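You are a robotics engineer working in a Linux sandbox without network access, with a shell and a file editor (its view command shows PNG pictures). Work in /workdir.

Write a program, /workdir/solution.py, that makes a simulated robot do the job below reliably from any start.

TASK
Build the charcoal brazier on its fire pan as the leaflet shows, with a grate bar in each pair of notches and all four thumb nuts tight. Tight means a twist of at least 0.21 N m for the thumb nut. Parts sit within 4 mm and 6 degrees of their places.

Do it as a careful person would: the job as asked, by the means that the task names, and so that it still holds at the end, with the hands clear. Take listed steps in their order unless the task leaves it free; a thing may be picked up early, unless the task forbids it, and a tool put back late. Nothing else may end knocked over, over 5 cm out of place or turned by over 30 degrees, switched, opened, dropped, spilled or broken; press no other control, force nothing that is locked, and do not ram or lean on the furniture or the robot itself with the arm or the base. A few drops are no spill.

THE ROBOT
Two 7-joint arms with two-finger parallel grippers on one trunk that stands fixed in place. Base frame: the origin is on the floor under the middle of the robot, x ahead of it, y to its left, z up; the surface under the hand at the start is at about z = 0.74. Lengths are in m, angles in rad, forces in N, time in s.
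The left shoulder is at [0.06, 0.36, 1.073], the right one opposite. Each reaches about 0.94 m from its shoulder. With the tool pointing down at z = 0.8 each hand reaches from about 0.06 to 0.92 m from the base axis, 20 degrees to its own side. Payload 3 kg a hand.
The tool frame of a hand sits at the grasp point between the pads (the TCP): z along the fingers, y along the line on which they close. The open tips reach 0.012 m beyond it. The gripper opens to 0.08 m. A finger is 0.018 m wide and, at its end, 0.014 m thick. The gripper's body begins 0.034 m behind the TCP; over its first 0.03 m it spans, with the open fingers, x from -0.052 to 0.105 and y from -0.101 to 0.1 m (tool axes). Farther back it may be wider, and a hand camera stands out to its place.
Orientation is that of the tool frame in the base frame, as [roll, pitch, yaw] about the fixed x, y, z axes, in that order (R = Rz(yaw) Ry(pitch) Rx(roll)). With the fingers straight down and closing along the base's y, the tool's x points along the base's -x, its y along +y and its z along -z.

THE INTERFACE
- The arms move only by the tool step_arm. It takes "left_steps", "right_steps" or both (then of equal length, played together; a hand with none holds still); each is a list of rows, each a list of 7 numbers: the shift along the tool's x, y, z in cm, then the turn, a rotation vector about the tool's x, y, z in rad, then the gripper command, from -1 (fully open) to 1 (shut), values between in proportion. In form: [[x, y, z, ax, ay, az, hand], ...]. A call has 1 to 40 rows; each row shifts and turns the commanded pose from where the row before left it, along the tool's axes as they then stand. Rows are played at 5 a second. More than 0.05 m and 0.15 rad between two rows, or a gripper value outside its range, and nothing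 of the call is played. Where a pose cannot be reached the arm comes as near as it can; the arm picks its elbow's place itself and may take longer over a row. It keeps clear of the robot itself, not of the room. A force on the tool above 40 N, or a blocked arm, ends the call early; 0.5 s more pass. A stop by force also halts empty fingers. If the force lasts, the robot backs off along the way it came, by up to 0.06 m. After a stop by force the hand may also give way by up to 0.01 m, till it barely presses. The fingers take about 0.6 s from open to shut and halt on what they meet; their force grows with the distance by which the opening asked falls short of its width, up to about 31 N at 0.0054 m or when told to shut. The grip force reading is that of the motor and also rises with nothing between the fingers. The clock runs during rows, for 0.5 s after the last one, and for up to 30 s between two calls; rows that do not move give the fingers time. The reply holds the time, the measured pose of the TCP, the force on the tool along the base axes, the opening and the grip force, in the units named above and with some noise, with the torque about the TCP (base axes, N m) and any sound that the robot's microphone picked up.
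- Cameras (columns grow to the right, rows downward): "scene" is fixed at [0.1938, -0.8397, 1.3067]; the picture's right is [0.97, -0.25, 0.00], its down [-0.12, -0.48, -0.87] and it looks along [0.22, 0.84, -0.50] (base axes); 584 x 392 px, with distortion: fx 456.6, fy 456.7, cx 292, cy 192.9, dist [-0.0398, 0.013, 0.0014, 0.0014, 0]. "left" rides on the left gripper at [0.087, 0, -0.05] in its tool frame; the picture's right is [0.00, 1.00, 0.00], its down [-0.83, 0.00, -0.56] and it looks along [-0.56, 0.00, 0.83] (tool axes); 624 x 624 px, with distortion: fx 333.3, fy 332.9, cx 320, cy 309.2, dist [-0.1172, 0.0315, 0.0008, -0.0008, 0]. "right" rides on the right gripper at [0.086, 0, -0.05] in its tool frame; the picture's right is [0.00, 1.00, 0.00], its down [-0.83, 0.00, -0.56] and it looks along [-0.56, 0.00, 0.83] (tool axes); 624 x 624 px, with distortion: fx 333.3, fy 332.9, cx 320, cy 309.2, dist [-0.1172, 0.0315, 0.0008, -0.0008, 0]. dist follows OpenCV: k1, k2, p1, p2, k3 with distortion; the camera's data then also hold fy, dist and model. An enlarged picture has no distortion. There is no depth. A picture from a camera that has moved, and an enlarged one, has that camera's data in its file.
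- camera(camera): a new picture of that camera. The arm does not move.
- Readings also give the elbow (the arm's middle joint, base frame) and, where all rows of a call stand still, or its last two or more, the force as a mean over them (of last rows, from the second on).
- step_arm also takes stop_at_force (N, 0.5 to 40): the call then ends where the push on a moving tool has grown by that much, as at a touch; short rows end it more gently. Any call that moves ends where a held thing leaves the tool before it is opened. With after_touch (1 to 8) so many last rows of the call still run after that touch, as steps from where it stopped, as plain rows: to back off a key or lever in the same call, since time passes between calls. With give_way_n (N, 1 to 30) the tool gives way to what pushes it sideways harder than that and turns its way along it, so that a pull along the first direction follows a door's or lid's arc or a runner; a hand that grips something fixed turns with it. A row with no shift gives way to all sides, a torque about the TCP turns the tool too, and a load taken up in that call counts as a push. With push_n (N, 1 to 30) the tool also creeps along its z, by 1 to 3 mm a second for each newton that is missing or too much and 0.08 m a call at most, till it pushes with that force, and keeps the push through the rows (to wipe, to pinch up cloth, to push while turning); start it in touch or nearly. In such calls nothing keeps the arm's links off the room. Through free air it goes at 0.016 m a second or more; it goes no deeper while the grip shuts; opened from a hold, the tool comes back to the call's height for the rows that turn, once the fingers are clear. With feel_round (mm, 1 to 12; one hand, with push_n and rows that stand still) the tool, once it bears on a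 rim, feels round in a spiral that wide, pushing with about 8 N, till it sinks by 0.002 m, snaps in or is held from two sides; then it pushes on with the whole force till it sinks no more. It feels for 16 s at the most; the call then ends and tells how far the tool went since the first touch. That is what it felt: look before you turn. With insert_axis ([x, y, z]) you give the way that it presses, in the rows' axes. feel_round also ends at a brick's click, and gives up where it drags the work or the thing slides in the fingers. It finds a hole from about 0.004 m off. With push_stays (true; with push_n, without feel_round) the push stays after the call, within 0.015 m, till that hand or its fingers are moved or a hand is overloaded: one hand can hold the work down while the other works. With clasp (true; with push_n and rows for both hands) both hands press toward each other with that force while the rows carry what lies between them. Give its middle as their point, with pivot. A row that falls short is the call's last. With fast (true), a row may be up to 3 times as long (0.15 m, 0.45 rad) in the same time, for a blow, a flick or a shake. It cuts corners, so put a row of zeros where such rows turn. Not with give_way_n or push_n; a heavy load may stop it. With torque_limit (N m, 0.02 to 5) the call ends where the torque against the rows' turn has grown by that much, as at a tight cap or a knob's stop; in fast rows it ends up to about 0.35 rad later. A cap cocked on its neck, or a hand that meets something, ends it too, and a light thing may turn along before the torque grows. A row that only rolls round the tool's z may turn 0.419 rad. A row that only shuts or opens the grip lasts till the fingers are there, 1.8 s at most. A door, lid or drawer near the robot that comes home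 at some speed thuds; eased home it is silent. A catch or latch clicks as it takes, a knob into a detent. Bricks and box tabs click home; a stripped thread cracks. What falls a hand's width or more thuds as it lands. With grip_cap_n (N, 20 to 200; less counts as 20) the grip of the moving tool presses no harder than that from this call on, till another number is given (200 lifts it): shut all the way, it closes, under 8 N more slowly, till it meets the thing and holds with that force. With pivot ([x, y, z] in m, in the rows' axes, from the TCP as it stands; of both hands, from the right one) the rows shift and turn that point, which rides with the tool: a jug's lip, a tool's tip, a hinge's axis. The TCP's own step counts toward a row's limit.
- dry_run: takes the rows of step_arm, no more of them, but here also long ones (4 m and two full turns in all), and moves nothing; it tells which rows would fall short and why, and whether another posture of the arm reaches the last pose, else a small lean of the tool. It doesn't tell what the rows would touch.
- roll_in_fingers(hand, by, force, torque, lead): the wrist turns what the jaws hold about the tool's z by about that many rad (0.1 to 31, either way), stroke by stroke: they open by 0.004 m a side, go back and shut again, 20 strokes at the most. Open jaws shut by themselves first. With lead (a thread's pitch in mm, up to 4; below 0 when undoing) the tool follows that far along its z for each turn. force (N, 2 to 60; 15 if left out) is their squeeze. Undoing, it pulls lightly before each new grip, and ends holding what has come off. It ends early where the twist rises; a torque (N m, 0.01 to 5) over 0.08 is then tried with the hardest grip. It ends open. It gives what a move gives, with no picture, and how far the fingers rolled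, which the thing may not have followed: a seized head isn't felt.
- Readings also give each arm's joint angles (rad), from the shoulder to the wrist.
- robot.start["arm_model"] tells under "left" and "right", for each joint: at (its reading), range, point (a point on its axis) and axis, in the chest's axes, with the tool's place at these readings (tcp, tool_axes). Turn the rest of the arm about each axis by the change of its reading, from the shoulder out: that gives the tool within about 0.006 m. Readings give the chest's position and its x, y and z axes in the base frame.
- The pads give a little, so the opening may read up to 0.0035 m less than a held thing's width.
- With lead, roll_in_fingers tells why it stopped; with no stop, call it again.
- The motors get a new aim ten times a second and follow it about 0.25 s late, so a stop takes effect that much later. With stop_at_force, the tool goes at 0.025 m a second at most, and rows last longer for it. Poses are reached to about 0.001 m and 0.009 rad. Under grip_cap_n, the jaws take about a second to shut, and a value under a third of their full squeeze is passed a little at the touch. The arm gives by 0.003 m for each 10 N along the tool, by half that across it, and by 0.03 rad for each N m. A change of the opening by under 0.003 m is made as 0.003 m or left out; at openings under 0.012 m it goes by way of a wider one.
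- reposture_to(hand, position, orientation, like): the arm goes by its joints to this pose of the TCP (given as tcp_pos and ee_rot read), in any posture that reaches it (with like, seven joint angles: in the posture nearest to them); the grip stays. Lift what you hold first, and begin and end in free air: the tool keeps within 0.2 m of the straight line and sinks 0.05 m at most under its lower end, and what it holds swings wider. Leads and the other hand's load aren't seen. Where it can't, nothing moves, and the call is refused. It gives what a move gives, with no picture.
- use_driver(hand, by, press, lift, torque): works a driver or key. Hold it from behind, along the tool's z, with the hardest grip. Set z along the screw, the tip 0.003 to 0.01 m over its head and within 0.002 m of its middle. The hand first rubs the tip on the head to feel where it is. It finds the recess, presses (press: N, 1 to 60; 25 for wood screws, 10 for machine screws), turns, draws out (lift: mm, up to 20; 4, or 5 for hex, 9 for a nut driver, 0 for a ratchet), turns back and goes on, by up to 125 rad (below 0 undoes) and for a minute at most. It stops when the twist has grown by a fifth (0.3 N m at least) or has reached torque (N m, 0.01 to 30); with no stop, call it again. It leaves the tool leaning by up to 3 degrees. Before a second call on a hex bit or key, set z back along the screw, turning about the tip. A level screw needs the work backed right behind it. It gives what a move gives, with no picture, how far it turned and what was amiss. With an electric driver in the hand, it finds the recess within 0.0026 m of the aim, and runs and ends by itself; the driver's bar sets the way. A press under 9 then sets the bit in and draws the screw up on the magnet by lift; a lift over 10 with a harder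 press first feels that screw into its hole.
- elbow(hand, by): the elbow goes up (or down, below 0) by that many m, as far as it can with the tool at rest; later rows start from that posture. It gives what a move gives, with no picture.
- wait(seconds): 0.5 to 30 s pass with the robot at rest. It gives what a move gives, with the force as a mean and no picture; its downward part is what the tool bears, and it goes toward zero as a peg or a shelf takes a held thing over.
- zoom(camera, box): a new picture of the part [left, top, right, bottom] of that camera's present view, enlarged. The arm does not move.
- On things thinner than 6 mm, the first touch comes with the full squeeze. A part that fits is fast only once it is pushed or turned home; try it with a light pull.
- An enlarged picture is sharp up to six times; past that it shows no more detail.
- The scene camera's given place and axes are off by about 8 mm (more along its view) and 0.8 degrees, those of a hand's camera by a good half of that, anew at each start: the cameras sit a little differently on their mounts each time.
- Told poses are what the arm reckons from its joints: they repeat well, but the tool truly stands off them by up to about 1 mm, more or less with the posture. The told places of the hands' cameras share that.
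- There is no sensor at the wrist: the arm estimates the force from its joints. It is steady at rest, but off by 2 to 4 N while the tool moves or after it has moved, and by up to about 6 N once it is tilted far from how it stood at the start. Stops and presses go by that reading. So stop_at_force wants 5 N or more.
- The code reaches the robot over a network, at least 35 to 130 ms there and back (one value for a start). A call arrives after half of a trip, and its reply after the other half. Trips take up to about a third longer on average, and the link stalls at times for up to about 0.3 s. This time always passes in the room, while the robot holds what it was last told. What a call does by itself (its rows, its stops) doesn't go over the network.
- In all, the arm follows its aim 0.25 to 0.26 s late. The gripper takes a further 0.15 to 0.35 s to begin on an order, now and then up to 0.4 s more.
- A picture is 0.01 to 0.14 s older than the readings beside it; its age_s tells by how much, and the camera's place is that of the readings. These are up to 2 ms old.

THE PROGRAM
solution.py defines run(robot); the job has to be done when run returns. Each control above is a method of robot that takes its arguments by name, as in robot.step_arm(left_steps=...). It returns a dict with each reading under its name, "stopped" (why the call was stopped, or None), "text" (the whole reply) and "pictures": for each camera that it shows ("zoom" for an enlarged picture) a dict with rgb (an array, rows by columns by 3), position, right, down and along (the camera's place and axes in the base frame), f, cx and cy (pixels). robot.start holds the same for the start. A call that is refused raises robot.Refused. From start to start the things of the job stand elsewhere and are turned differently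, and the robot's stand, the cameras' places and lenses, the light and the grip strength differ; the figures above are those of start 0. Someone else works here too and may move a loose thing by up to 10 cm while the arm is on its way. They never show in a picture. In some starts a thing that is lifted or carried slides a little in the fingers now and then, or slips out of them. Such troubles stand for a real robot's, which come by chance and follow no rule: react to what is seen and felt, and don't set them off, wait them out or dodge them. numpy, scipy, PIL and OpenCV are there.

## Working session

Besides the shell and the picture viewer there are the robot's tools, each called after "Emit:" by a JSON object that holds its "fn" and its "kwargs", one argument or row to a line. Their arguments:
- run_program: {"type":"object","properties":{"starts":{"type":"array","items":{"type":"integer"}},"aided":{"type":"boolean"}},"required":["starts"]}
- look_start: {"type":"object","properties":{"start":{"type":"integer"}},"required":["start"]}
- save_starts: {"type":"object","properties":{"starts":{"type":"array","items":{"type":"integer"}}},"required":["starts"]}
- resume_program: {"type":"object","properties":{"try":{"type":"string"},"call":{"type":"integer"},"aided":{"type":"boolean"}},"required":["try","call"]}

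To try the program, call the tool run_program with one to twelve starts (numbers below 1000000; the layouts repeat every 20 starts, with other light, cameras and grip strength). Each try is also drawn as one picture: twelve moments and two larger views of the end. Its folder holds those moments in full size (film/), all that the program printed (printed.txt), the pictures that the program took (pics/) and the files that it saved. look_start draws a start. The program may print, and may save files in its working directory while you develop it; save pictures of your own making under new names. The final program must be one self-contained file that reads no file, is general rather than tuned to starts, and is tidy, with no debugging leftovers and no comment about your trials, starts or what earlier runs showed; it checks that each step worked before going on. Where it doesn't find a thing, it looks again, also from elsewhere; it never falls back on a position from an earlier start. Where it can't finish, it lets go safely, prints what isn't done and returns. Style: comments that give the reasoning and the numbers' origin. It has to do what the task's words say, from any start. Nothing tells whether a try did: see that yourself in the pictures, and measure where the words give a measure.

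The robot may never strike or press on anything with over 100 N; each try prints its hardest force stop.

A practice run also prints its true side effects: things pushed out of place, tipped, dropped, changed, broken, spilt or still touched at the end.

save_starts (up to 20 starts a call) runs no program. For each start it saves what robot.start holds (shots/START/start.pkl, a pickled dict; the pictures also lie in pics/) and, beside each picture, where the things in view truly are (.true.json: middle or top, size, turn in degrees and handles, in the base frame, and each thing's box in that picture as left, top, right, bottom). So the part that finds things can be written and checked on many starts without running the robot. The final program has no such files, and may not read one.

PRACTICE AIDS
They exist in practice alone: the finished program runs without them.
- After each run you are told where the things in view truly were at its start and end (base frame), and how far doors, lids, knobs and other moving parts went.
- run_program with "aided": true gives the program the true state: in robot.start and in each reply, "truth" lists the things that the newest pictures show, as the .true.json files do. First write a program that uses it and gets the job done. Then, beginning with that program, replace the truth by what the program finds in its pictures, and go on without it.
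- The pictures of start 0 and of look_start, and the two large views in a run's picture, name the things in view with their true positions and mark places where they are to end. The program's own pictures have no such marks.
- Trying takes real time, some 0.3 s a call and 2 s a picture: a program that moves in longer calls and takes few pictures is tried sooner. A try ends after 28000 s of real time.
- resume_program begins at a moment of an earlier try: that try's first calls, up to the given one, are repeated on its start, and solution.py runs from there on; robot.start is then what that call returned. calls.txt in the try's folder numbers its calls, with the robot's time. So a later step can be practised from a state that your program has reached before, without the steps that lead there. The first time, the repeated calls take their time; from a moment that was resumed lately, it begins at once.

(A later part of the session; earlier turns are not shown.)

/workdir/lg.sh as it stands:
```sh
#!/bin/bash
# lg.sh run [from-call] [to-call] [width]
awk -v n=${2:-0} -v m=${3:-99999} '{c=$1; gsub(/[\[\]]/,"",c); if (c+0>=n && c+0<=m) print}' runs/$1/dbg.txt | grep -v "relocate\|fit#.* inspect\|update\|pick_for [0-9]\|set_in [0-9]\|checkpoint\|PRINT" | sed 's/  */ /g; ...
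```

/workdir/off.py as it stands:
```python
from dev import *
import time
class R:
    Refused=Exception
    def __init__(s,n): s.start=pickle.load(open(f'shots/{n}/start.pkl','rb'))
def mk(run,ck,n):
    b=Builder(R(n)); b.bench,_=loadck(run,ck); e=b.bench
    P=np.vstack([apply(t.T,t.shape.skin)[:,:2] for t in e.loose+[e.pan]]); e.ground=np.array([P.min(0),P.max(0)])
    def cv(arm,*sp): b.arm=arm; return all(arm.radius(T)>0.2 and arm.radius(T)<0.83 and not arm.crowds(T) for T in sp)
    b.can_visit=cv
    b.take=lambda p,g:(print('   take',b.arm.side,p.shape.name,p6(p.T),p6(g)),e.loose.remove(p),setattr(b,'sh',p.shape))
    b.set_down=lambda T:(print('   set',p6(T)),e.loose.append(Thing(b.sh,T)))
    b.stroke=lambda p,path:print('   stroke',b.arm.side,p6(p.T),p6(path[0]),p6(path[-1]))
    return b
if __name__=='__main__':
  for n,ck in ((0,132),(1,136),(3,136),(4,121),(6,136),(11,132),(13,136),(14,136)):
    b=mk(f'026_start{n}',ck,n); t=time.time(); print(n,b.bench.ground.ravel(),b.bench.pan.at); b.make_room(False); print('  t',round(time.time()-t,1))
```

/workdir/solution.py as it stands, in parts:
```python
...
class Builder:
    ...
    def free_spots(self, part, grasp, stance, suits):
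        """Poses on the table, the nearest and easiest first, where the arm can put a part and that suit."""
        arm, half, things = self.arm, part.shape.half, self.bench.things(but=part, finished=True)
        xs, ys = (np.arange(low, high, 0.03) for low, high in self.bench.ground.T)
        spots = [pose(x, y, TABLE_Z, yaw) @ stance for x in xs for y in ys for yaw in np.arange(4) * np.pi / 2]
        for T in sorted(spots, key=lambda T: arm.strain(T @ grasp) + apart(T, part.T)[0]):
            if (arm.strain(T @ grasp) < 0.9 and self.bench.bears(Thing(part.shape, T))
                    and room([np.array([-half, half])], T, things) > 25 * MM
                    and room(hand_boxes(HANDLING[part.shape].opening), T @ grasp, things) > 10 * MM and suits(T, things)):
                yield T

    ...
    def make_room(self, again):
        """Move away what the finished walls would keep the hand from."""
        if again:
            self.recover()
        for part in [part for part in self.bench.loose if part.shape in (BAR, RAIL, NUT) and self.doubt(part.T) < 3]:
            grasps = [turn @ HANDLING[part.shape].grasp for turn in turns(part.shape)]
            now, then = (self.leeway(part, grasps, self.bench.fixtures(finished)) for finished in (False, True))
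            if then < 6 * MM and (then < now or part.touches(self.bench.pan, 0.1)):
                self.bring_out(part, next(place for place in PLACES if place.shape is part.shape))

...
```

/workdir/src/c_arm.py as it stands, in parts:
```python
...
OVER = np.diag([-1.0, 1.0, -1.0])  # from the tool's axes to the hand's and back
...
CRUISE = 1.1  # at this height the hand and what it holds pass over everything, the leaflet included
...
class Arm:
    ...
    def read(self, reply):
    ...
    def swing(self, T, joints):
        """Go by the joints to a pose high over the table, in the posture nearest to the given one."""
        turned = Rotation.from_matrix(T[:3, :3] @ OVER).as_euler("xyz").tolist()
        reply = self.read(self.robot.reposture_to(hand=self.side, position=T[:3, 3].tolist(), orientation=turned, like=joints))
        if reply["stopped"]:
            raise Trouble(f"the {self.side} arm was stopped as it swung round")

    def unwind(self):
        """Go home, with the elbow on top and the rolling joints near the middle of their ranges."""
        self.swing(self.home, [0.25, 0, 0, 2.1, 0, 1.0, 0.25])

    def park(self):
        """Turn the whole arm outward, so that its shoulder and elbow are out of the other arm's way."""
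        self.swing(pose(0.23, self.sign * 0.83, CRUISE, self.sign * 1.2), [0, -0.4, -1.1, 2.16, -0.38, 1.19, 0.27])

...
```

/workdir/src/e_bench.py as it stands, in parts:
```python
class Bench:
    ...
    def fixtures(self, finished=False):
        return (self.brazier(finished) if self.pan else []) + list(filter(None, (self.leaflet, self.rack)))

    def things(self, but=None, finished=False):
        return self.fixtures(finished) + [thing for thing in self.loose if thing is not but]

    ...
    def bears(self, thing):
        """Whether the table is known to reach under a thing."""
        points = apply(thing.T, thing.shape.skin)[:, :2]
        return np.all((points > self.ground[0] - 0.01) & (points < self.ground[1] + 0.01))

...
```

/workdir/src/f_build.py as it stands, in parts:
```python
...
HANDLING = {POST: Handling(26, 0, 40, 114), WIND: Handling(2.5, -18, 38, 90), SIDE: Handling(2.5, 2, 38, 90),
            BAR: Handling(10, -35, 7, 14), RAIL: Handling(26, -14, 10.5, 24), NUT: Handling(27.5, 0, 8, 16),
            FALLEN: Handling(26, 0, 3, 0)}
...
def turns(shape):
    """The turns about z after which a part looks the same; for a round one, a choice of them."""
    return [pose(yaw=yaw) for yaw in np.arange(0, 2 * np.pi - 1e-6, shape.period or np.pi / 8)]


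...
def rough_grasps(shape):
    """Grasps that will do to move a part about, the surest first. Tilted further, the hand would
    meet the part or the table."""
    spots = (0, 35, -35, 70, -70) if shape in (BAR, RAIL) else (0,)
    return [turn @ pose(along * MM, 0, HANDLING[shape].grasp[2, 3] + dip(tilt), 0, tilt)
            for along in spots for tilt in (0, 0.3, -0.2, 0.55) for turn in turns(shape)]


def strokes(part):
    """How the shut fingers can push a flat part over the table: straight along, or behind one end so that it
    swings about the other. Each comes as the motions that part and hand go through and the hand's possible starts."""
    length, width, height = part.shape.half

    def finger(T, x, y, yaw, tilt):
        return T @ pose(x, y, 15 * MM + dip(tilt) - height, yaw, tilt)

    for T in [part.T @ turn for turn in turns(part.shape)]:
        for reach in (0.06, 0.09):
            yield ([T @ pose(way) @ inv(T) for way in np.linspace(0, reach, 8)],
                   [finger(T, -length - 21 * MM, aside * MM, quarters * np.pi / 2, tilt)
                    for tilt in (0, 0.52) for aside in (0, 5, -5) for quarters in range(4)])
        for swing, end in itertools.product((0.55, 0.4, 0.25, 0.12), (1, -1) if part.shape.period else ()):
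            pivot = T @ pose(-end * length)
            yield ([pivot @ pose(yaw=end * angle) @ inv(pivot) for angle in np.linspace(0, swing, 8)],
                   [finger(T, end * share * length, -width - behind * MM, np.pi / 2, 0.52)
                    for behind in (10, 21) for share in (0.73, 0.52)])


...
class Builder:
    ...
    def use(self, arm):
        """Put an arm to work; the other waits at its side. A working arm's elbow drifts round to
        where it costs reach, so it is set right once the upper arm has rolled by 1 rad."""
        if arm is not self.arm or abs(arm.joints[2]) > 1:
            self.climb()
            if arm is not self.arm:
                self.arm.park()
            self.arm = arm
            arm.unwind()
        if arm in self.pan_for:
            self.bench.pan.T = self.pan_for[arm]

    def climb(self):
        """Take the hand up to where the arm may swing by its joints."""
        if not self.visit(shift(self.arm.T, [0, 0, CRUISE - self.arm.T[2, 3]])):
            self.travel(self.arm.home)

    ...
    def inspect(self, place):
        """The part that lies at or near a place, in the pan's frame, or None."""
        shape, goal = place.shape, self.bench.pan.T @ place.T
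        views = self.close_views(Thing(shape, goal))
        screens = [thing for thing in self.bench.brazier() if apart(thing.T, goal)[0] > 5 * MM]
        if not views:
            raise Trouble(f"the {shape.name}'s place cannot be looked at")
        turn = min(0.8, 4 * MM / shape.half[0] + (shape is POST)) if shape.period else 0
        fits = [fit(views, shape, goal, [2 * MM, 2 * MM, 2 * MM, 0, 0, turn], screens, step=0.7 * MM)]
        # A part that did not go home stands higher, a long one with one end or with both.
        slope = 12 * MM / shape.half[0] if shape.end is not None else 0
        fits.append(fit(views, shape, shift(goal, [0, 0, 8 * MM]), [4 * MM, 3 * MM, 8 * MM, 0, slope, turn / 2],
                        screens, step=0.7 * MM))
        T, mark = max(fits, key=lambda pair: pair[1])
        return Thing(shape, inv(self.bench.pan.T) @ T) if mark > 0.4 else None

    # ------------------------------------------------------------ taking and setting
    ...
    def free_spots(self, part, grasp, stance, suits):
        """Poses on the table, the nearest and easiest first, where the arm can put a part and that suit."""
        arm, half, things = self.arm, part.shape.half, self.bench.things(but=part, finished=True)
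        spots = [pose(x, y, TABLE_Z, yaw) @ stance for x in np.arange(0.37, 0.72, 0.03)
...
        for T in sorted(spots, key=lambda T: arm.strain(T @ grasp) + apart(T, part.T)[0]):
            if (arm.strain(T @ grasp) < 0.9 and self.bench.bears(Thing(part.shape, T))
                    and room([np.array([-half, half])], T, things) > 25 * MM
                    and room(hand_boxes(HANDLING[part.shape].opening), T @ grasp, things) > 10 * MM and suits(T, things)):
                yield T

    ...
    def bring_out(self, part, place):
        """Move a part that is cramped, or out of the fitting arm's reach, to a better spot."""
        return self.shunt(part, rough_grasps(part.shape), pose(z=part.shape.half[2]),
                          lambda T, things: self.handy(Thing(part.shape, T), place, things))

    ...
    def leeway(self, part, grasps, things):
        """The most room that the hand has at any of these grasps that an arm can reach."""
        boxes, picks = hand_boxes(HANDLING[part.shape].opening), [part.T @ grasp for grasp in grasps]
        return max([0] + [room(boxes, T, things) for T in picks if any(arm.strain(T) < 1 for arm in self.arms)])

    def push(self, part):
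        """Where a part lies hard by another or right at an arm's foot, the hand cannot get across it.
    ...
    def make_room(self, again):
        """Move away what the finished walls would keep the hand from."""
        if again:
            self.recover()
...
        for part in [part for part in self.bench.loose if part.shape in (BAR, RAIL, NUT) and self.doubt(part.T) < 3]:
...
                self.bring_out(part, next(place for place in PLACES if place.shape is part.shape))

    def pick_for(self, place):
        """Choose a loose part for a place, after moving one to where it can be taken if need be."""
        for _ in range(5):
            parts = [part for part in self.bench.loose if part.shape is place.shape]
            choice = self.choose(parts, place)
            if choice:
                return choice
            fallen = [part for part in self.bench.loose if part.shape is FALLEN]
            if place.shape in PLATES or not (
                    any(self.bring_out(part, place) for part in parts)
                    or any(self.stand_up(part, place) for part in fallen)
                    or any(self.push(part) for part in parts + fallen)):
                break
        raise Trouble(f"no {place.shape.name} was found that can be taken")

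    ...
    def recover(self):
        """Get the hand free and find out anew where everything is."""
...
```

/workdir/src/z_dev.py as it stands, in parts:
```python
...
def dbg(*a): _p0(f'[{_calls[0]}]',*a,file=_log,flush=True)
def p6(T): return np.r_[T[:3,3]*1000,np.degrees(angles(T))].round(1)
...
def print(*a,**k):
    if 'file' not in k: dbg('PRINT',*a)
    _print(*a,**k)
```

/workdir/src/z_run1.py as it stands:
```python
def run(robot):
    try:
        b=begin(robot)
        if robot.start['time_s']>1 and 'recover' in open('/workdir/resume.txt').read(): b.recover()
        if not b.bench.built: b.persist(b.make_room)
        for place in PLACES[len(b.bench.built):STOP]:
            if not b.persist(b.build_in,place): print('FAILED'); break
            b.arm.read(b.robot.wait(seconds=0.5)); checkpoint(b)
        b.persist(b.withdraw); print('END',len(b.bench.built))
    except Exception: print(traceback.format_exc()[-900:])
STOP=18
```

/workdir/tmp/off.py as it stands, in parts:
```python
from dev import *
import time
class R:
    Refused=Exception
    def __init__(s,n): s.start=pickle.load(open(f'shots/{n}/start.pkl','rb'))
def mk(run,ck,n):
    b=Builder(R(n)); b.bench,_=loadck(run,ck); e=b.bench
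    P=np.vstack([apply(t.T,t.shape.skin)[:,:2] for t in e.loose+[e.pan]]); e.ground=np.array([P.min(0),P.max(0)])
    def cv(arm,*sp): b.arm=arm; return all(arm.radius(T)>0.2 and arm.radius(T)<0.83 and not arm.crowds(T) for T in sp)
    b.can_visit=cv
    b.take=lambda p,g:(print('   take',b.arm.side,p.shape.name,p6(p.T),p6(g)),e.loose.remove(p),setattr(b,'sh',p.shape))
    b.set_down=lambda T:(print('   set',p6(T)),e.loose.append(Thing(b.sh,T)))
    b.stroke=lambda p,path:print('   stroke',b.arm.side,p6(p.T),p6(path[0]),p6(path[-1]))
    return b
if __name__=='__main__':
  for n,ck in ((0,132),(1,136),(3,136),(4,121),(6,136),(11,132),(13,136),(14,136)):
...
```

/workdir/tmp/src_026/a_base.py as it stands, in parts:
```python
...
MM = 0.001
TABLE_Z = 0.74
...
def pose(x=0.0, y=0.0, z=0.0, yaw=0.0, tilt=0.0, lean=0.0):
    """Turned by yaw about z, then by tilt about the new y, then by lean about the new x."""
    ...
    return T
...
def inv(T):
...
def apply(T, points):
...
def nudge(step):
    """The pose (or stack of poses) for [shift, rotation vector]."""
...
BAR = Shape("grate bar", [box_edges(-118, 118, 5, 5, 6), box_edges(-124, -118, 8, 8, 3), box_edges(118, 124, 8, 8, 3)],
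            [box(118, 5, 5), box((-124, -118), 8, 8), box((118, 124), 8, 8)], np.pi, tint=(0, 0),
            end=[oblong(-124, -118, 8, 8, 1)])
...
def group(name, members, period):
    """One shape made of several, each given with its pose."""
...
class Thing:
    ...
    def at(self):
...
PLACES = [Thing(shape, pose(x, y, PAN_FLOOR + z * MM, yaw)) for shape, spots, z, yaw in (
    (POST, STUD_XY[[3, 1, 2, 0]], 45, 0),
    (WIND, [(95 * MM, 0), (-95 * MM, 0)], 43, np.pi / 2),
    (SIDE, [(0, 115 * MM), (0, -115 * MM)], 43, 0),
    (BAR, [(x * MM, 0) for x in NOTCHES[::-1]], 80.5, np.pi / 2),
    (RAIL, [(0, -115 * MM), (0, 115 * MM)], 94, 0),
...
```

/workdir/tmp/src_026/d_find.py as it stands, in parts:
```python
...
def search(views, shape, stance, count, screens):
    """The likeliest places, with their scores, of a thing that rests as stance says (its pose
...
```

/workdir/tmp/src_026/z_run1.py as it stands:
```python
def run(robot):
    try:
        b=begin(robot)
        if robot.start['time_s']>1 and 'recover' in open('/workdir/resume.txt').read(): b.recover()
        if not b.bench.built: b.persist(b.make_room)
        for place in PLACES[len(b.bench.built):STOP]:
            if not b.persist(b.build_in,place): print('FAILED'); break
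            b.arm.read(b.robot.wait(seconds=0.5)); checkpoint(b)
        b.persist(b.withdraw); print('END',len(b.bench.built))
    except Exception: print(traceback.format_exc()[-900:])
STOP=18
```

```bash
cd /workdir && python3 - <<'EOF'
f='src/f_build.py'; s=open(f).read()
a=s[s.index('''            grasps = [turn @ HANDLING[part.shape].grasp for turn in turns(part.shape)]
            if self.leeway'''):s.index('    def pick_for(')]
b='''            plain = [turn @ HANDLING[part.shape].grasp for turn in turns(part.shape)]
            if any(self.leeway(part, grasps, then) < min(6 * MM, self.leeway(part, grasps, now))
                   for grasps in (plain, rough_grasps(part.shape))):
                self.bring_out(part, next(place for place in PLACES if place.shape is part.shape))

'''
s=s.replace(a,b)
a='''            self.recover()
        for part in [part for part in self.bench.loose if part.shape in (BAR'''
assert a in s
s=s.replace(a,'''            self.recover()
        now, then = self.bench.fixtures(), self.bench.fixtures(finished=True)
        for part in [part for part in self.bench.loose if part.shape in (BAR''')
a='''        xs, ys = (np.arange(low, high, 0.03) for low, high in self.bench.ground.T)
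        spots = [pose(x, y, TABLE_Z, yaw) @ stance for x in xs for y in ys for yaw in np.arange(4) * np.pi / 2]
'''
assert a in s
s=s.replace(a,'''        spots = [pose(x, y, TABLE_Z, yaw) @ stance for x in np.arange(0.37, 0.72, 0.03)
                 for y in np.arange(*self.bench.ground[:, 1], 0.03) for yaw in np.arange(4) * np.pi / 2]
''')
open(f,'w').write(s)
EOF
./py off.py
cat > off2.py <<'EOF'
from off import *
b=mk('026_start0',881,0); e=b.bench
e.ground=mk('026_start0',132,0).bench.ground
print([(t.shape.name,p6(t.T)) for t in e.loose])
import re
print([l for l in open('runs/026_start0/dbg.txt') if 'shunt' in l][-2:])
EOF
./py off2.py
```

```text
0 [ 0.2086 -0.3837  0.5851  0.521 ] [0.3997 0.0593 0.74  ]
   take right thumb nut [247.5 -28.9 747.    0.    0.    0. ] [  0.    0.    9.5   0.  -11.5   0. ]
   set [580.  -83.7 747.  180.    0.    0. ]
  t 62.1
1 [ 0.27   -0.3779  0.7464  0.5502] [0.4507 0.1105 0.74  ]
   take left thumb nut [601.3 273.2 747.    0.    0.    0. ] [ 0.   0.   8.  67.5  0.   0. ]
   set [610.  342.1 747.  -90.    0.    0. ]
   take left thumb nut [601.1 119.6 747.    0.    0.    0. ] [0. 0. 8. 0. 0. 0.]
   set [550.  312.1 747.  -90.    0.    0. ]
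  t 3.8
3 [ 0.2679 -0.4708  0.6883  0.5907] [0.4508 0.0604 0.74  ]
   take left thumb nut [567.8 238.  747.    0.    0.    0. ] [ 0.  0.  8. 45.  0.  0.]
   set [640.  309.2 747.  -90.    0.    0. ]
   take left thumb nut [598.4  26.5 747.    0.    0.    0. ] [0. 0. 8. 0. 0. 0.]
   set [640.  219.2 747.    0.    0.    0. ]
  t 4.5
4 [ 0.2044 -0.2852  0.7404  0.6806] [0.3999 0.161  0.74  ]
  t 3.1
6 [ 0.2065 -0.5554  0.6483  0.4587] [ 0.4015 -0.0409  0.74  ]
  t 2.6
11 [ 0.2242 -0.4007  0.6153  0.5128] [0.3992 0.0605 0.74  ]
   take right thumb nut [581.5 200.8 747.    0.    0.    0. ] [0. 0. 8. 0. 0. 0.]
   set [ 610.  -370.7  747.   180.     0.     0. ]
  t 43.9
13 [ 0.2281 -0.4424  0.6132  0.4705] [0.4007 0.0095 0.74  ]
   take left thumb nut [ 249.4 -120.3  747.     0.     0.     0. ] [  0.    0.    9.5   0.  -11.5   0. ]
   set [520.  217.6 747.  -90.    0.    0. ]
   take left thumb nut [580.3 105.7 747.    0.    0.    0. ] [ 0.   0.   8.  22.5  0.   0. ]
   set [520.  277.6 747.  -90.    0.    0. ]
   take right thumb nut [ 557.  -130.7  747.     0.     0.     0. ] [0. 0. 8. 0. 0. 0.]
   set [ 580.  -172.4  747.    90.     0.     0. ]
   take right thumb nut [580.3 -30.6 747.    0.    0.    0. ] [0. 0. 8. 0. 0. 0.]
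   set [580.  187.6 747.    0.    0.    0. ]
  t 7.5
14 [ 0.2041 -0.4534  0.6356  0.4968] [0.3997 0.009  0.74  ]
   take left thumb nut [551.9  76.6 747.    0.    0.    0. ] [  0.    0.    8.  157.5   0.    0. ]
   set [610.  146.6 747.  180.    0.    0. ]
  t 3.4
[('top rail', array([512.2, 368.5, 744. , 101.6,   0. ,   0. ])), ('top rail', array([442. , 330.2, 744. ,  86. ,   0. ,   0. ])), ('grate bar', array([392.3, 362. , 748. ,  90.9,   0. ,   0. ])), ('grate bar', array([370.2, 400.8, 748. ,  89.9,   0. ,   0. ])), ('thumb nut', array([569. , 220.1, 747. ,   0. ,   0. ,   0. ])), ('thumb nut', array([570.9,  33.3, 747. ,   0. ,   0. ,   0. ])), ('thumb nut', array([ 334.5, -141.2,  747. ,    0. ,    0. ,    0. ])), ('thumb nut', array([ 639.6, -121.8,  747. ,    0. ,    0. ,    0. ]))]
['[1196] shunt False grate bar [392.2 361.8 748.   90.9   0.    0. ] 0s\n', '[1196] shunt False grate bar [370.1 400.6 748.   89.9   0.    0. ] 0s\n']
```

```bash
cd /workdir && cat > off2.py <<'EOF'
from off import *
b=mk('026_start0',881,0); e=b.bench
e.ground=mk('026_start0',132,0).bench.ground
for p in e.loose[2:]:
    t=time.time(); print(p.shape.name,p6(p.T),b.leeway(p,rough_grasps(p.shape),e.things(but=p)),b.push(p),round(time.time()-t,1))
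for n,ck in ((1,136),(3,136),(6,136),(13,136),(14,136)):
    b=mk(f'026_start{n}',ck,n); e=b.bench
    for p in e.loose:
        if p.shape is BAR and p.at[0]<0.32: t=time.time(); print(n,p6(p.T),b.leeway(p,rough_grasps(p.shape),e.things(but=p)),b.push(p),round(time.time()-t,1))
EOF
./py off2.py; grep -h "rake\|shunt True" runs/02[2-6]*/dbg.txt | cut -c1-120 | head -40
```

```text
grate bar [392.3 362.  748.   90.9   0.    0. ] 0 False 1.1
grate bar [370.2 400.8 748.   89.9   0.    0. ] 0 False 2.0
thumb nut [569.  220.1 747.    0.    0.    0. ] 0.013934210168977411 False 4.7
   stroke left [570.9  33.3 747.    0.    0.    0. ] [575.9  68.3 757.9  -0.   29.8  -0. ] [575.9 -21.7 757.9  -0.   29.8  -0. ]
thumb nut [570.9  33.3 747.    0.    0.    0. ] 0.0048848501755773014 True 5.1
thumb nut [ 334.5 -141.2  747.     0.     0.     0. ] 0.021712341110895757 False 7.0
thumb nut [ 639.6 -121.8  747.     0.     0.     0. ] 0.029170009980673397 False 2.8
1 [291.6 426.1 748.   96.3   0.    0. ] 0.01850892520054038 False 0.7
   stroke left [276.1 466.7 748.   89.9   0.    0. ] [258.3 557.3 757.9  -0.1  29.8  -0. ] [311.9 555.  757.9 -14.4  29.8  -0. ]
3 [276.1 466.7 748.   89.9   0.    0. ] 0.03349780402949271 True 0.7
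   stroke left [284.  306.4 748.   88.4   0.    0. ] [287.9 451.4 755.  -91.6   0.    0. ] [286.3 391.4 755.  -91.6   0.    0. ]
6 [284.  306.4 748.   88.4   0.    0. ] 0.008337604084248464 True 0.7
   stroke left [225.6 128.5 748.   95.2   0.    0. ] [212.5 272.9 757.9 -84.8  29.8   0. ] [217.9 213.2 757.9 -84.8  29.8   0. ]
6 [225.6 128.5 748.   95.2   0.    0. ] 0.021493607948066044 True 1.6
   stroke left [244.2 258.5 748.   93.7   0.    0. ] [234.7 403.2 757.9   3.7  29.8  -0. ] [240.6 313.4 757.9   3.7  29.8  -0. ]
13 [244.2 258.5 748.   93.7   0.    0. ] 0.017181312552367663 True 1.0
13 [296.5 302.7 748.   93.1   0.    0. ] 0.013087516649030925 False 0.8
   stroke left [298.  372.6 748.   88.1   0.    0. ] [302.7 517.5 755.  -91.9   0.    0. ] [299.8 427.5 755.  -91.9   0.    0. ]
14 [298.  372.6 748.   88.1   0.    0. ] 0.0096971293208076 True 0.8
   stroke left [237.3 264.1 748.  101.8   0.    0. ] [201.1 349.  757.9  11.8  29.8   0. ] [254.1 357.8 757.9  -2.5  29.8  -0. ]
14 [237.3 264.1 748.  101.8   0.    0. ] 0.017687534744024052 True 0.7
[145] shunt True thumb nut [247.4 -29.6 747.    0.    0.    0. ] 1s
[149] shunt True thumb nut [600.8 120.1 747.    0.    0.    0. ] 1s
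[166] shunt True thumb nut [601.7 273.8 747.    0.    0.    0. ] 1s
[141] shunt True grate bar [241.5 197.8 748.   86.2   0.    0. ] 2s
[138] shunt True thumb nut [566.4 229.3 747.    0.    0.    0. ] 1s
[157] shunt True thumb nut [238.8  64.4 747.    0.    0.    0. ] 2s
[598] shunt True grate bar [224.6 456.6 748.   97.9   0.    0. ] 2s
[740] shunt True thumb nut [ 222.9 -242.9  747.     0.     0.     0. ] 1s
[149] shunt True thumb nut [ 250.2 -119.2  747.     0.     0.     0. ] 1s
[168] shunt True thumb nut [ 557.5 -130.5  747.     0.     0.     0. ] 1s
[149] shunt True thumb nut [567.5 239.  747.    0.    0.    0. ] 1s
[166] shunt True thumb nut [597.3  27.6 747.    0.    0.    0. ] 2s
[548] shunt True grate bar [276.7 466.2 748.   90.    0.    0. ] 1s
[583] rake False [343.7  66.5 748.   90.    0.    0. ] 0s
[215] shunt True post [312.4 -45.9 785.   81.7   0.    0. ] 1s
[683]   dry rake left: row 4 (row 4: the arm would meet the robot's body; short by 0.003 m and 0.0 rad; another posture 
[684]   dry rake left: row 4 (row 4: the arm would meet the robot's body; short by 0.003 m and 0.0 rad; another posture 
[684] rake False [222.1 328.8 748.   94.6   0.    0. ] 0s
[749] rake TROUBLE the left arm was stopped: stopped in row 12 (left hand): the force on the tool changed by as much as 
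[805] rake TROUBLE the left arm was stopped: stopped in row 7 (left hand): the force on the tool changed by as much as w
[870] shunt True grate bar [254.2 328.2 748.   81.    0.    0. ] 2s
[332] shunt True post [ 237.7 -387.9  785.    49.8    0.     0. ] 1s
[459] shunt True post [ 240.2 -388.3  785.    49.7    0.     0. ] 2s
[674] shunt True fallen post [ 300.5 -322.6  753.   -29.     0.     0. ] 2s
[701] shunt True fallen post [640.6 360.7 753.  -90.2   0.    0. ] 1s
[156] shunt True thumb nut [247.9 -29.4 747.    0.    0.    0. ] 7s
[265] shunt True post [ 251.5 -364.9  785.    50.2    0.     0. ] 1s
[331] shunt True post [ 300.6 -309.6  785.    83.4    0.     0. ] 1s
[766] shunt True grate bar [291.3 396.4 748.   86.2   0.    0. ] 2s
[833] shunt True grate bar [229.2 397.  748.   84.4   0.    0. ] 2s
[881] rake False [392.3 362.  748.   90.9   0.    0. ] 0s
[881] rake False [370.2 400.8 748.   89.9   0.    0. ] 0s
[926] rake False [392.3 361.8 748.   90.9   0.    0. ] 0s
[926] rake False [370.1 400.5 748.   89.9   0.    0. ] 0s
[971] rake False [392.6 361.7 748.   90.9   0.    0. ] 0s
[971] rake False [370.5 400.6 748.   89.9   0.    0. ] 0s
[1016] rake False [392.1 361.8 748.   90.9   0.    0. ] 0s
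[1016] rake False [370.  401.2 748.   89.9   0.    0. ] 0s
[1061] rake False [392.2 361.7 748.   90.9   0.    0. ] 0s
[1061] rake False [370.  400.5 748.   90.    0.    0. ] 0s
```

```bash
cd /workdir && python3 - <<'EOF'
def sub(f,a,b):
    s=open(f).read(); assert s.count(a)==1,(f,a); open(f,'w').write(s.replace(a,b))
sub('src/e_bench.py','''        """Whether the table is known to reach under a thing."""
        points = apply(thing.T, thing.shape.skin)[:, :2]
''','''        """Whether the table is known to reach under the middle half of a thing, so that it cannot fall off."""
        points = apply(thing.T, thing.shape.skin / 2)[:, :2]
''')
sub('src/f_build.py','for share in (0.73, 0.52)])','for share in (0.73, 0.52, 0.88)])')
EOF
./py off2.py | head -5; ./build.sh "src/z_dev.py src/z_run1.py"; grep -n "^\[88[0-9]\]\|^\[89[0-9]\]" runs/026_start0/dbg.txt | head; echo "026_start0 881 881 recover" > resume.txt; sed -n 878,884p runs/026_start0/calls.txt
```

```text
grate bar [392.3 362.  748.   90.9   0.    0. ] 0 False 1.0
   stroke left [370.2 400.8 748.   89.9   0.    0. ] [365.  255.8 755.  -90.1   0.    0. ] [365.1 315.8 755.  -90.1   0.    0. ]
grate bar [370.2 400.8 748.   89.9   0.    0. ] 0 True 2.0
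thumb nut [569.  220.1 747.    0.    0.    0. ] 0.013934210168977411 False 4.8
   stroke left [570.9  33.3 747.    0.    0.    0. ] [575.9  68.3 757.9  -0.   29.8  -0. ] [575.9 -21.7 757.9  -0.   29.8  -0. ]
1760 solution.py
256:[880]   fit#130 inspect grate bar 0.78 [ 0.5  0.2  0.2 -0.1  0.   0. ]
257:[880]   fit#131 inspect grate bar 0.78 [ 0.2  0.2 -7.8 -0.1 -0.2  0. ]
258:[880] inspect [ 0.5  0.2  0.2 -0.1  0.   0. ] 2s
259:[881] checkpoint 10
260:[881] shunt False grate bar [392.3 362.  748.   90.9   0.    0. ] 0s
261:[881] shunt False grate bar [370.2 400.8 748.   89.9   0.    0. ] 0s
262:[881] rake False [392.3 362.  748.   90.9   0.    0. ] 0s
263:[881] rake False [370.2 400.8 748.   89.9   0.    0. ] 0s
264:[881] pick_for TROUBLE no grate bar was found that can be taken
265:[881] PRINT Setback: no grate bar was found that can be taken.
878 1126.2 s step_arm
879 1126.2 s camera
880 1126.3 s zoom
881 1129.1 s wait
882 1130.6 s step_arm
883 1130.8 s dry_run
884 1130.9 s dry_run
```

```bash
cd /workdir && echo "026_start0 881 881" > resume.txt; head -c 300 solution.py | head -2; tail -3 solution.py
```

```text
"""Build the charcoal brazier on its fire pan, in the order of the leaflet.

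        b.persist(b.withdraw); print('END',len(b.bench.built))
    except Exception: print(traceback.format_exc()[-900:])
STOP=18
```

Emit:
{"fn": "resume_program", "kwargs": {
  "try": "026_start0",
  "call": 881,
  "aided": true
}}

```text
start 0: the program ran to its end; ended at 2455 s after 550 calls; force stops 0; side effects: none; picture: runs/029_start0/film.png
truly, at the start (base frame, m): grooved post middle [0.567, 0.14, 0.785], turned 36.0 degrees; grate bar middle [0.229, 0.398, 0.748], turned -96.0 degrees; grooved post middle [0.301, -0.309, 0.785], turned -7.0 degrees; grate bar middle [0.291, 0.395, 0.748], turned -95.0 degrees; grooved post middle [0.252, -0.365, 0.785], turned 140.0 degrees; grate bar middle [0.352, 0.353, 0.748], turned -90.0 degrees; grooved post middle [0.335, -0.214, 0.785], turned -68.0 degrees; grate bar middle [0.394, 0.363, 0.748], turned -89.0 degrees; vented wind plate middle [0.498, -0.237, 0.791], turned -81.0 degrees; notched side plate middle [0.409, -0.25, 0.791], turned -81.0 degrees; top rail middle [0.443, 0.331, 0.744], turned -94.0 degrees; vented wind plate middle [0.543, -0.23, 0.791], turned -81.0 degrees; notched side plate middle [0.454, -0.243, 0.791], turned -81.0 degrees; top rail middle [0.513, 0.37, 0.744], turned -79.0 degrees; thumb nut middle [0.572, 0.034, 0.747], turned 57.0 degrees; thumb nut middle [0.335, -0.141, 0.747], turned 145.0 degrees
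truly, at the end (base frame, m): grate bar middle [0.419, 0.06, 0.845], turned 89.0 degrees; grooved post middle [0.303, -0.055, 0.809], turned -91.0 degrees; grate bar middle [0.459, 0.06, 0.845], turned 90.0 degrees; grooved post middle [0.494, -0.055, 0.809], turned 179.0 degrees; grate bar middle [0.34, 0.06, 0.845], turned -90.0 degrees; grate bar middle [0.379, 0.06, 0.845], turned -90.0 degrees; vented wind plate middle [0.304, 0.061, 0.807], turned -90.0 degrees; notched side plate middle [0.399, -0.055, 0.807], turned 180.0 degrees; top rail middle [0.399, -0.055, 0.858], turned 180.0 degrees; vented wind plate middle [0.495, 0.06, 0.807], turned -90.0 degrees; thumb nut middle [0.304, -0.055, 0.869], turned -97.0 degrees; thumb nut middle [0.494, -0.056, 0.869], turned 120.0 degrees
Setback: the thumb nut slipped out of the fingers.
END 18
```

```bash
cd /workdir && ./lg.sh 029_start0 0 99999 150 | grep -v "measure_pan\|true in hand\|held" | head -120
```

```text
[881] shunt False grate bar [392.3 362. 748. 90.9 0. 0. ]
[881] shunt False grate bar [370.2 400.8 748. 89.9 0. 0. ]
[881] push False [392.3 362. 748. 90.9 0. 0. ]
[884] unwind left
[908] unwind right
[920] stroke [365. 255.8 755. -90.1 0. 0. ] [365.1 315.8 755. -90.1 0. 0. ]
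[920] push True [370.5 401.7 748. 89.8 0. 0. ]
[925] dry shunt right: row 4, 5 (row 4: the arm is stretched; short by 0.056 m and 0.122 rad; no clear posture reaches the last pose from here; it
[926] dry shunt right: row 7, 8 (row 7: the arm is stretched; short by 0.037 m and 0.07 rad; no clear posture reaches the last pose from here; it 
[930] unwind left
[941] take left grate bar [393.1 363.3 90.7] w 0.0097 g 30.9 F [-1.2 -1.6 -2.1]
[945] lower 0.1 [] [-0.6 -1. 0.1 -0.1 0.4 -0.2] [-0.6 -1.5 1.2]
[947] set_down [550. 534.6 748. 180. 0. 0. ]
[947] shunt True grate bar [393.1 363.3 748. 90.7 0. 0. ]
[957] take left grate bar [549.4 533.2 -0.2] w 0.0097 g 31.0 F [-1.7 -0.5 -1.7]
[983] probe 0 5.1 [-0.2 -1.8 -1.4]
[984] lower 0.6 [] [-0. 0.1 0.6 -0. -0. -0. ] [-0.3 -1.9 -1.6]
[994] inspect [-0.7 0.2 0.4 -0. -0.2 0. ]
[1005] take left grate bar [370.7 449.3 -90.4] w 0.0097 g 30.6 F [-1. -1.2 -1.9]
[1031] probe 0 4.8 [-1.9 -1.7 -1.5]
[1032] lower 0.5 [] [0.4 0.1 0.5 0. -0. -0.2] [0. -2. 0.3]
[1042] inspect [-0.3 -0.2 0.2 0.1 -0.2 -0. ]
[1053] take left top rail [442.5 330.8 -94.1] w 0.0255 g 31.2 F [-1.2 -1.4 -3. ]
[1082] probe 0 10.8 [-1.2 -0.9 -2.5]
[1083] lower -0.2 [] [0.6 0.8 -0.2 -0.1 -0. -0.1] [-1.3 -1.8 -4.2]
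[1093] inspect [-0. -0.8 -1. -0. 0. 0. ]
[1104] take left top rail [513.3 368.9 -78.5] w 0.0258 g 31.5 F [-0.6 -2.3 -2.9]
[1133] probe 0 11.1 [-0.7 -1.8 -2.3]
[1134] lower 0.1 [] [0.5 -0.3 0.1 0.1 0.1 0.3] [-0.3 -1.6 -3.4]
[1144] inspect [0.4 -0.3 -0.3 0.1 -0.1 -0. ]
[1149] unwind right
[1161] take right thumb nut [640.5 -121.5 67.5] w 0.0271 g 31.0 F [1.1 0. -2.8]
[1177] lower -0.4 [] [-0.7 0.2 -0.4 -0. -0.2 0. ] [-0.1 -1.4 -0.2]
[1178] roll_in_fingers right p [0.3056 0.1754 0.8821] F [-0.1, -0.8, -1.3] w 0.0421 | fingers rolled: 18.85 strokes: 7
[1179] roll_in_fingers right p [0.3059 0.174 0.8796] F [0.1, 0.6, -0.2] w 0.0421 | fingers rolled: 15.708 strokes: 6
[1180] roll_in_fingers right p [0.3053 0.1747 0.8796] F [0.9, -0.5, -1.6] w 0.0421 | fingers rolled: 3.194 strokes: 4 stopped: the twist at the wrist 
[1184] holds_fast True
[1193] inspect [-0.2 -0.3 1.2 -0. 0. 0. ]
[1198] unwind left
[1210] take left thumb nut [569.7 220.1 0. ] w 0.0276 g 30.8 F [-0.9 -1.6 -1. ]
[1226] lower -0.3 [] [-0.3 -0.3 -0.3 -0.1 0.4 -0.1] [-0.8 -2.6 -0.2]
[1227] roll_in_fingers left p [0.4949 0.1744 0.881 ] F [-0.7, -1.8, -0.4] w 0.0421 | fingers rolled: 18.326 strokes: 7
[1228] roll_in_fingers left p [0.495 0.1745 0.8777] F [-0.7, -2.2, -0.1] w 0.0421 | fingers rolled: 15.708 strokes: 6
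[1229] roll_in_fingers left p [0.4951 0.1742 0.8771] F [-0.8, -2.8, 0.6] w 0.0421 | fingers rolled: 3.648 strokes: 4 stopped: the twist at the wrist r
[1233] holds_fast True
[1242] inspect [0.4 0.2 0.8 0. 0. 0. ]
[1247] unwind right
[1259] take right thumb nut [335.1 -141.1 90. ] w 0.0276 g 30.7 F [0.1 -0.1 -2.9]
[1276] lower -0.2 [] [-0.6 -0.4 -0.2 -0. -0.1 -0. ] [1.2 0.2 -0.5]
[1277] roll_in_fingers right p [0.4948 -0.0555 0.8822] F [-0.8, 0.8, -0.1] w 0.0421 | fingers rolled: 18.5 strokes: 7
[1278] roll_in_fingers right p [0.4944 -0.056 0.8791] F [0.6, -0.3, -1.5] w 0.0421 | fingers rolled: 15.708 strokes: 6
[1279] roll_in_fingers right p [0.4941 -0.0559 0.8786] F [0.2, 0.3, -1.1] w 0.0421 | fingers rolled: 3.63 strokes: 4 stopped: the twist at the wrist r
[1283] holds_fast True
[1292] inspect [-0.1 -0.8 0.3 0. 0. 0. ]
[1297] unwind left
[1310] take left thumb nut [571.5 33.5 0. ] w 0.0276 g 30.7 F [-0.6 -1.1 -2.7]
[1314] lower 0.0 [] [1.4 0. 0.9 0.1 -0.1 -0. ] [-1.9 -1.4 -1.7]
[1316] set_down [550. 234.6 747. 0. 0. 0. ]
[1316] shunt True thumb nut [571.5 33.5 747. 0. 0. 0. ]
[1328] take left thumb nut [551.5 233. -135. ] w 0.0271 g 30.9 F [-1.4 -1.1 -1.3]
[1330] set_in TROUBLE the thumb nut slipped out of the fingers
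[1356] unwind right
[1372] unwind left
[1380] inspect None
[1392] take left thumb nut [528. 250.3 -112.5] w 0.0271 g 31.0 F [-2.3 -3.3 0.7]
[1408] lower -2.7 [] [-0.4 0.1 -2.7 0.1 0. -0. ] [-1.7 -2.6 -1.1]
[1409] roll_in_fingers left p [0.3033 -0.0556 0.8827] F [-1.6, -2.9, -0.3] w 0.0421 | fingers rolled: 18.151 strokes: 7
[1410] roll_in_fingers left p [0.3031 -0.0553 0.882 ] F [-2.8, -2.6, -0.1] w 0.0419 | fingers rolled: 16.406 strokes: 6
[1411] roll_in_fingers left p [0.303 -0.0552 0.8815] F [-1.0, -3.1, -0.2] w 0.0419 | fingers rolled: 5.428 strokes: 4 stopped: the twist at the wrist 
[1416] holds_fast True
[1425] inspect [-0.9 0.5 -2.3 0. 0. 0. ]
```

View /workdir/runs/029_start0/film.png

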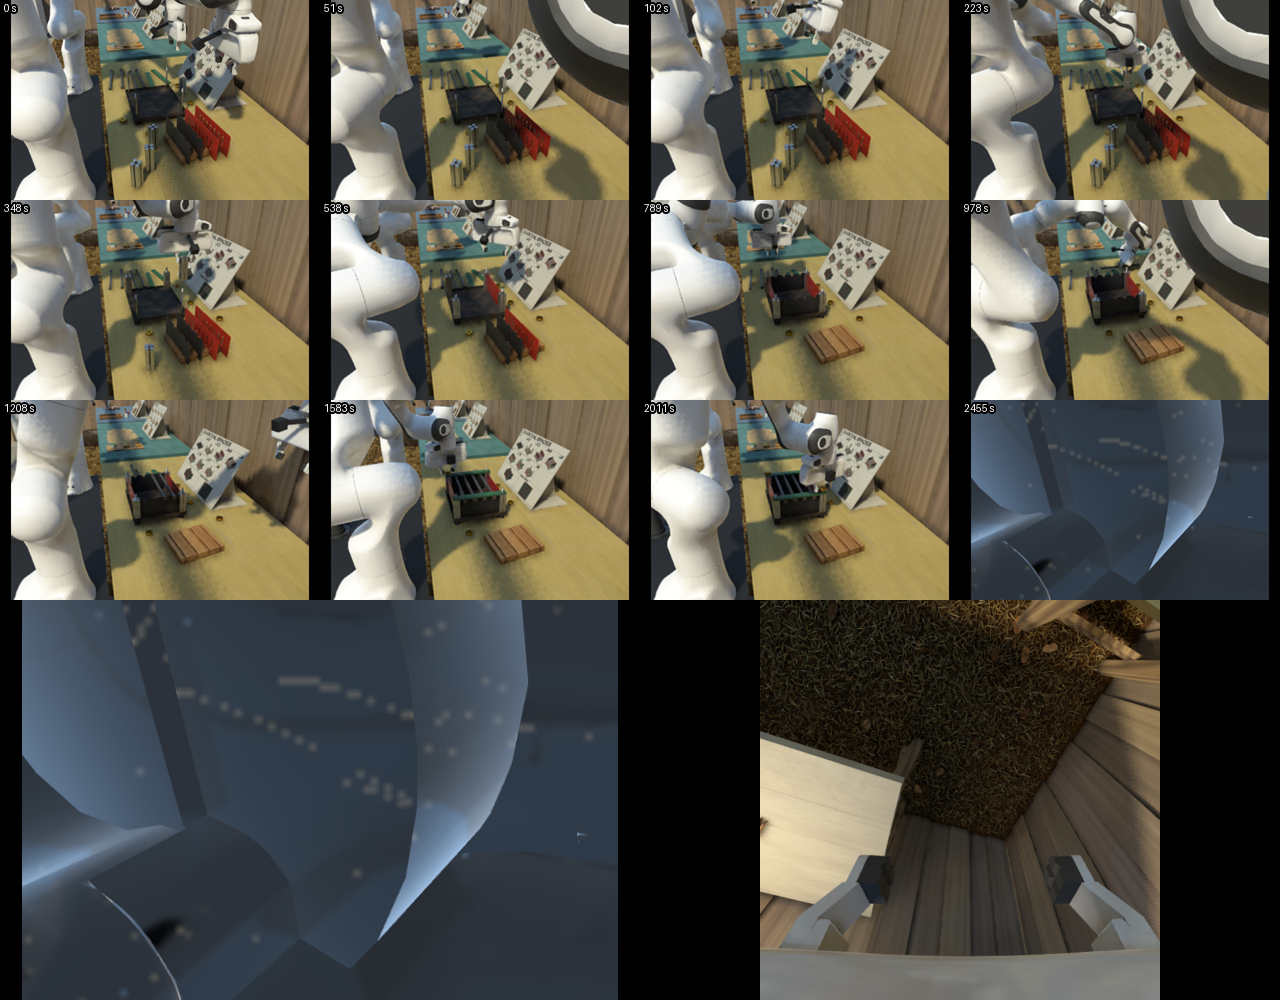

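```bash
cd /workdir && cat > tmp/ins.py <<'EOF'
import glob,re,sys,numpy as np
from collections import defaultdict
D=defaultdict(list)
for f in sorted(sum([glob.glob(f'runs/{p}_*/dbg.txt') for p in sys.argv[1:]],[])):
    name=None
    for l in open(f):
        m=re.search(r'fit#\d+ inspect (.*?) (0\.\d\d)',l)
        if m: name=m.group(1)
        m=re.match(r'\[(\d+)\] inspect \[(.*?)\]',l)
        if m:
            v=np.array(m.group(2).split(),float); D[name].append(v)
            if np.linalg.norm(v[:3])>1.9: print(f.split('/')[1],m.group(1),name,v)
for k,v in D.items():
    v=np.array(v); ok=np.linalg.norm(v[:,:3],axis=1)<4
    print(k,len(v),v[ok,:3].mean(0).round(2),v[ok,:3].std(0).round(2))
EOF
python3 tmp/ins.py 022 026 029
cat > off3.py <<'EOF'
from off import *
b=Builder(R(0)); a=b.arms[1]
def fk(a,q):
    T=pose(*a.chest); P=[]
    for axis,point,turn in zip(a.model['axis'],a.model['point'],np.array(q)-a.model['at']):
        P.append(apply(T,point)); T=T@pose(*point)@nudge(np.r_[0,0,0,np.array(axis)*turn])@inv(pose(*point))
    H=np.eye(4); H[:3,:3]=np.array(a.model['tool_axes']).T@OVER; H[:3,3]=a.model['tcp']
    return T@H,np.array(P)
print(p6(fk(a,a.joints)[0]),p6(a.told))
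for x,y,yaw in ((0.23,0.83,1.2),(0.46,0.70,0.7),(0.48,0.72,0.7),(0.5,0.66,0.6)):
    T=pose(x,-y,CRUISE,-yaw)
    def c(q):
        E=inv(T)@fk(a,q)[0]; return np.r_[E[:3,3],Rotation.from_matrix(E[:3,:3]).as_rotvec(),0.1*q[0]]
    q=least_squares(c,[0,-0.4,-1.1,2.16,-0.38,1.19,0.27]).x; print(x,y,q.round(2)); print(fk(a,q)[1][[1,3,4,6]].round(2).tolist())
print(sorted({tuple(np.round(R(n).start['pictures']['scene']['position'],2)) for n in range(20)}))
EOF
./py off3.py
```

```text
026_start11 1006 thumb nut [-1.6  1.   0.4 -0.   0.   0. ]
026_start14 1001 thumb nut [-1.3 -0.8  1.5 -0.   0.   0. ]
029_start0 1425 thumb nut [-0.9  0.5 -2.3  0.   0.   0. ]
post 67 [ 0.07 -0.01  0.01] [0.54 0.46 0.36]
vented wind plate 28 [ 0.11 -0.42 -0.25] [0.55 0.62 0.28]
notched side plate 20 [ 0.08 -0.07  0.16] [0.72 0.58 0.3 ]
grate bar 39 [-0.08 -0.01  0.15] [0.62 0.35 0.34]
top rail 18 [-0.02 -0.27 -0.71] [0.44 0.48 0.43]
thumb nut 28 [-0.38 -0.06  0.7 ] [0.56 0.63 0.67]
[ 545.5 -268.3 1055.3   -0.     0.1    0. ] [ 545.6 -268.6 1055.3   -0.1    0.     0. ]
0.23 0.83 [ 0.   -0.4  -1.11  2.17 -0.39  1.19  0.28]
[[0.06, -0.36, 1.07], [-0.03, -0.43, 1.38], [0.18, -0.76, 1.31], [0.23, -0.83, 1.2]]
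0.46 0.7 [-0.   -0.11 -0.68  2.1  -0.08  1.14  0.06]
[[0.06, -0.36, 1.07], [0.09, -0.41, 1.39], [0.39, -0.65, 1.31], [0.46, -0.7, 1.2]]
0.48 0.72 [ 0.   -0.01 -0.71  2.   -0.    1.15 -0.01]
[[0.06, -0.36, 1.07], [0.12, -0.41, 1.39], [0.41, -0.66, 1.31], [0.48, -0.72, 1.2]]
0.5 0.66 [ 0.   -0.08 -0.58  2.07 -0.05  1.14  0.04]
[[0.06, -0.36, 1.07], [0.1, -0.41, 1.39], [0.43, -0.61, 1.31], [0.5, -0.66, 1.2]]
[(np.float64(-0.93), np.float64(-1.47), np.float64(2.13)), (np.float64(-0.05), np.float64(1.08), np.float64(1.59)), (np.float64(-0.03), np.float64(0.73), np.float64(1.5)), (np.float64(-0.02), np.float64(-0.66), np.float64(1.52)), (np.float64(0.01), np.float64(0.7), np.float64(1.52)), (np.float64(0.05), np.float64(-0.64), np.float64(1.42)), (np.float64(0.06), np.float64(-0.66), np.float64(1.52)), (np.float64(0.06), np.float64(0.84), np.float64(1.45)), (np.float64(0.06), np.float64(0.99), np.float64(1.64)), (np.float64(0.08), np.float64(0.75), np.float64(1.55)), (np.float64(0.09), np.float64(0.72), np.float64(1.57)), (np.float64(0.1), np.float64(0.81), np.float64(1.3)), (np.float64(0.11), np.float64(0.62), np.float64(1.64)), (np.float64(0.12), np.float64(-0.19), np.float64(1.81)), (np.float64(0.13), np.float64(0.71), np.float64(1.42)), (np.float64(0.14), np.float64(-0.87), np.float64(1.24)), (np.float64(0.18), np.float64(0.76), np.float64(1.64)), (np.float64(0.19), np.float64(-0.84), np.float64(1.31)), (np.float64(0.19), np.float64(-0.73), np.float64(1.21)), (np.float64(0.22), np.float64(0.88), np.float64(1.47))]
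```

```bash
cd /workdir && sed -i 's/for x,y,yaw in .*/for x,y,yaw in ((0.37,0.78,0.95),):/; $d' off3.py && ./py off3.py && python3 - <<'EOF'
def sub(f,a,b):
    s=open(f).read(); assert s.count(a)==1,(f,a); open(f,'w').write(s.replace(a,b))
sub('src/c_arm.py','''        """Turn the whole arm outward, so that its shoulder and elbow are out of the other arm's way."""
        self.swing(pose(0.23, self.sign * 0.83, CRUISE, self.sign * 1.2), [0, -0.4, -1.1, 2.16, -0.38, 1.19, 0.27])''',
'''        """Turn the arm outward from the upper arm on, so that shoulder and elbow are out of the other arm's way."""
        self.swing(pose(0.37, self.sign * 0.78, CRUISE, self.sign * 0.95), [0, -0.17, -0.91, 2.11, -0.15, 1.14, 0.11])''')
sub('src/f_build.py','''        self.climb()
        self.arm.park()''','''        self.climb()
        for arm in sorted(self.arms, key=lambda arm: arm is not self.arm):
            arm.unwind()''')
sub('src/f_build.py','''        T, mark = max(fits, key=lambda pair: pair[1])
''','''        T, mark = max(fits, key=lambda pair: pair[1])
        T[2, 3] = max(T[2, 3], goal[2, 3])  # nothing can lie lower than its place
''')
EOF
./build.sh "src/z_dev.py src/z_run1.py"
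```

```text
[ 545.5 -268.3 1055.3   -0.     0.1    0. ] [ 545.6 -268.6 1055.3   -0.1    0.     0. ]
0.37 0.78 [ 0.   -0.16 -0.89  2.11 -0.14  1.14  0.12]
[[0.06, -0.36, 1.07], [0.06, -0.42, 1.39], [0.31, -0.71, 1.31], [0.37, -0.78, 1.2]]
1762 solution.py
```

```bash
cd /workdir && sed -i 's/\[0, -0.17, -0.91, 2.11, -0.15, 1.14, 0.11\]/[0, -0.16, -0.89, 2.11, -0.14, 1.14, 0.12]/' src/c_arm.py && ./build.sh "src/z_dev.py src/z_run1.py"; df -h /workdir | tail -1; du -sh runs
```

```text
1762 solution.py
/dev/vda        252G   10G   72G  13% /
8.5G	runs
```

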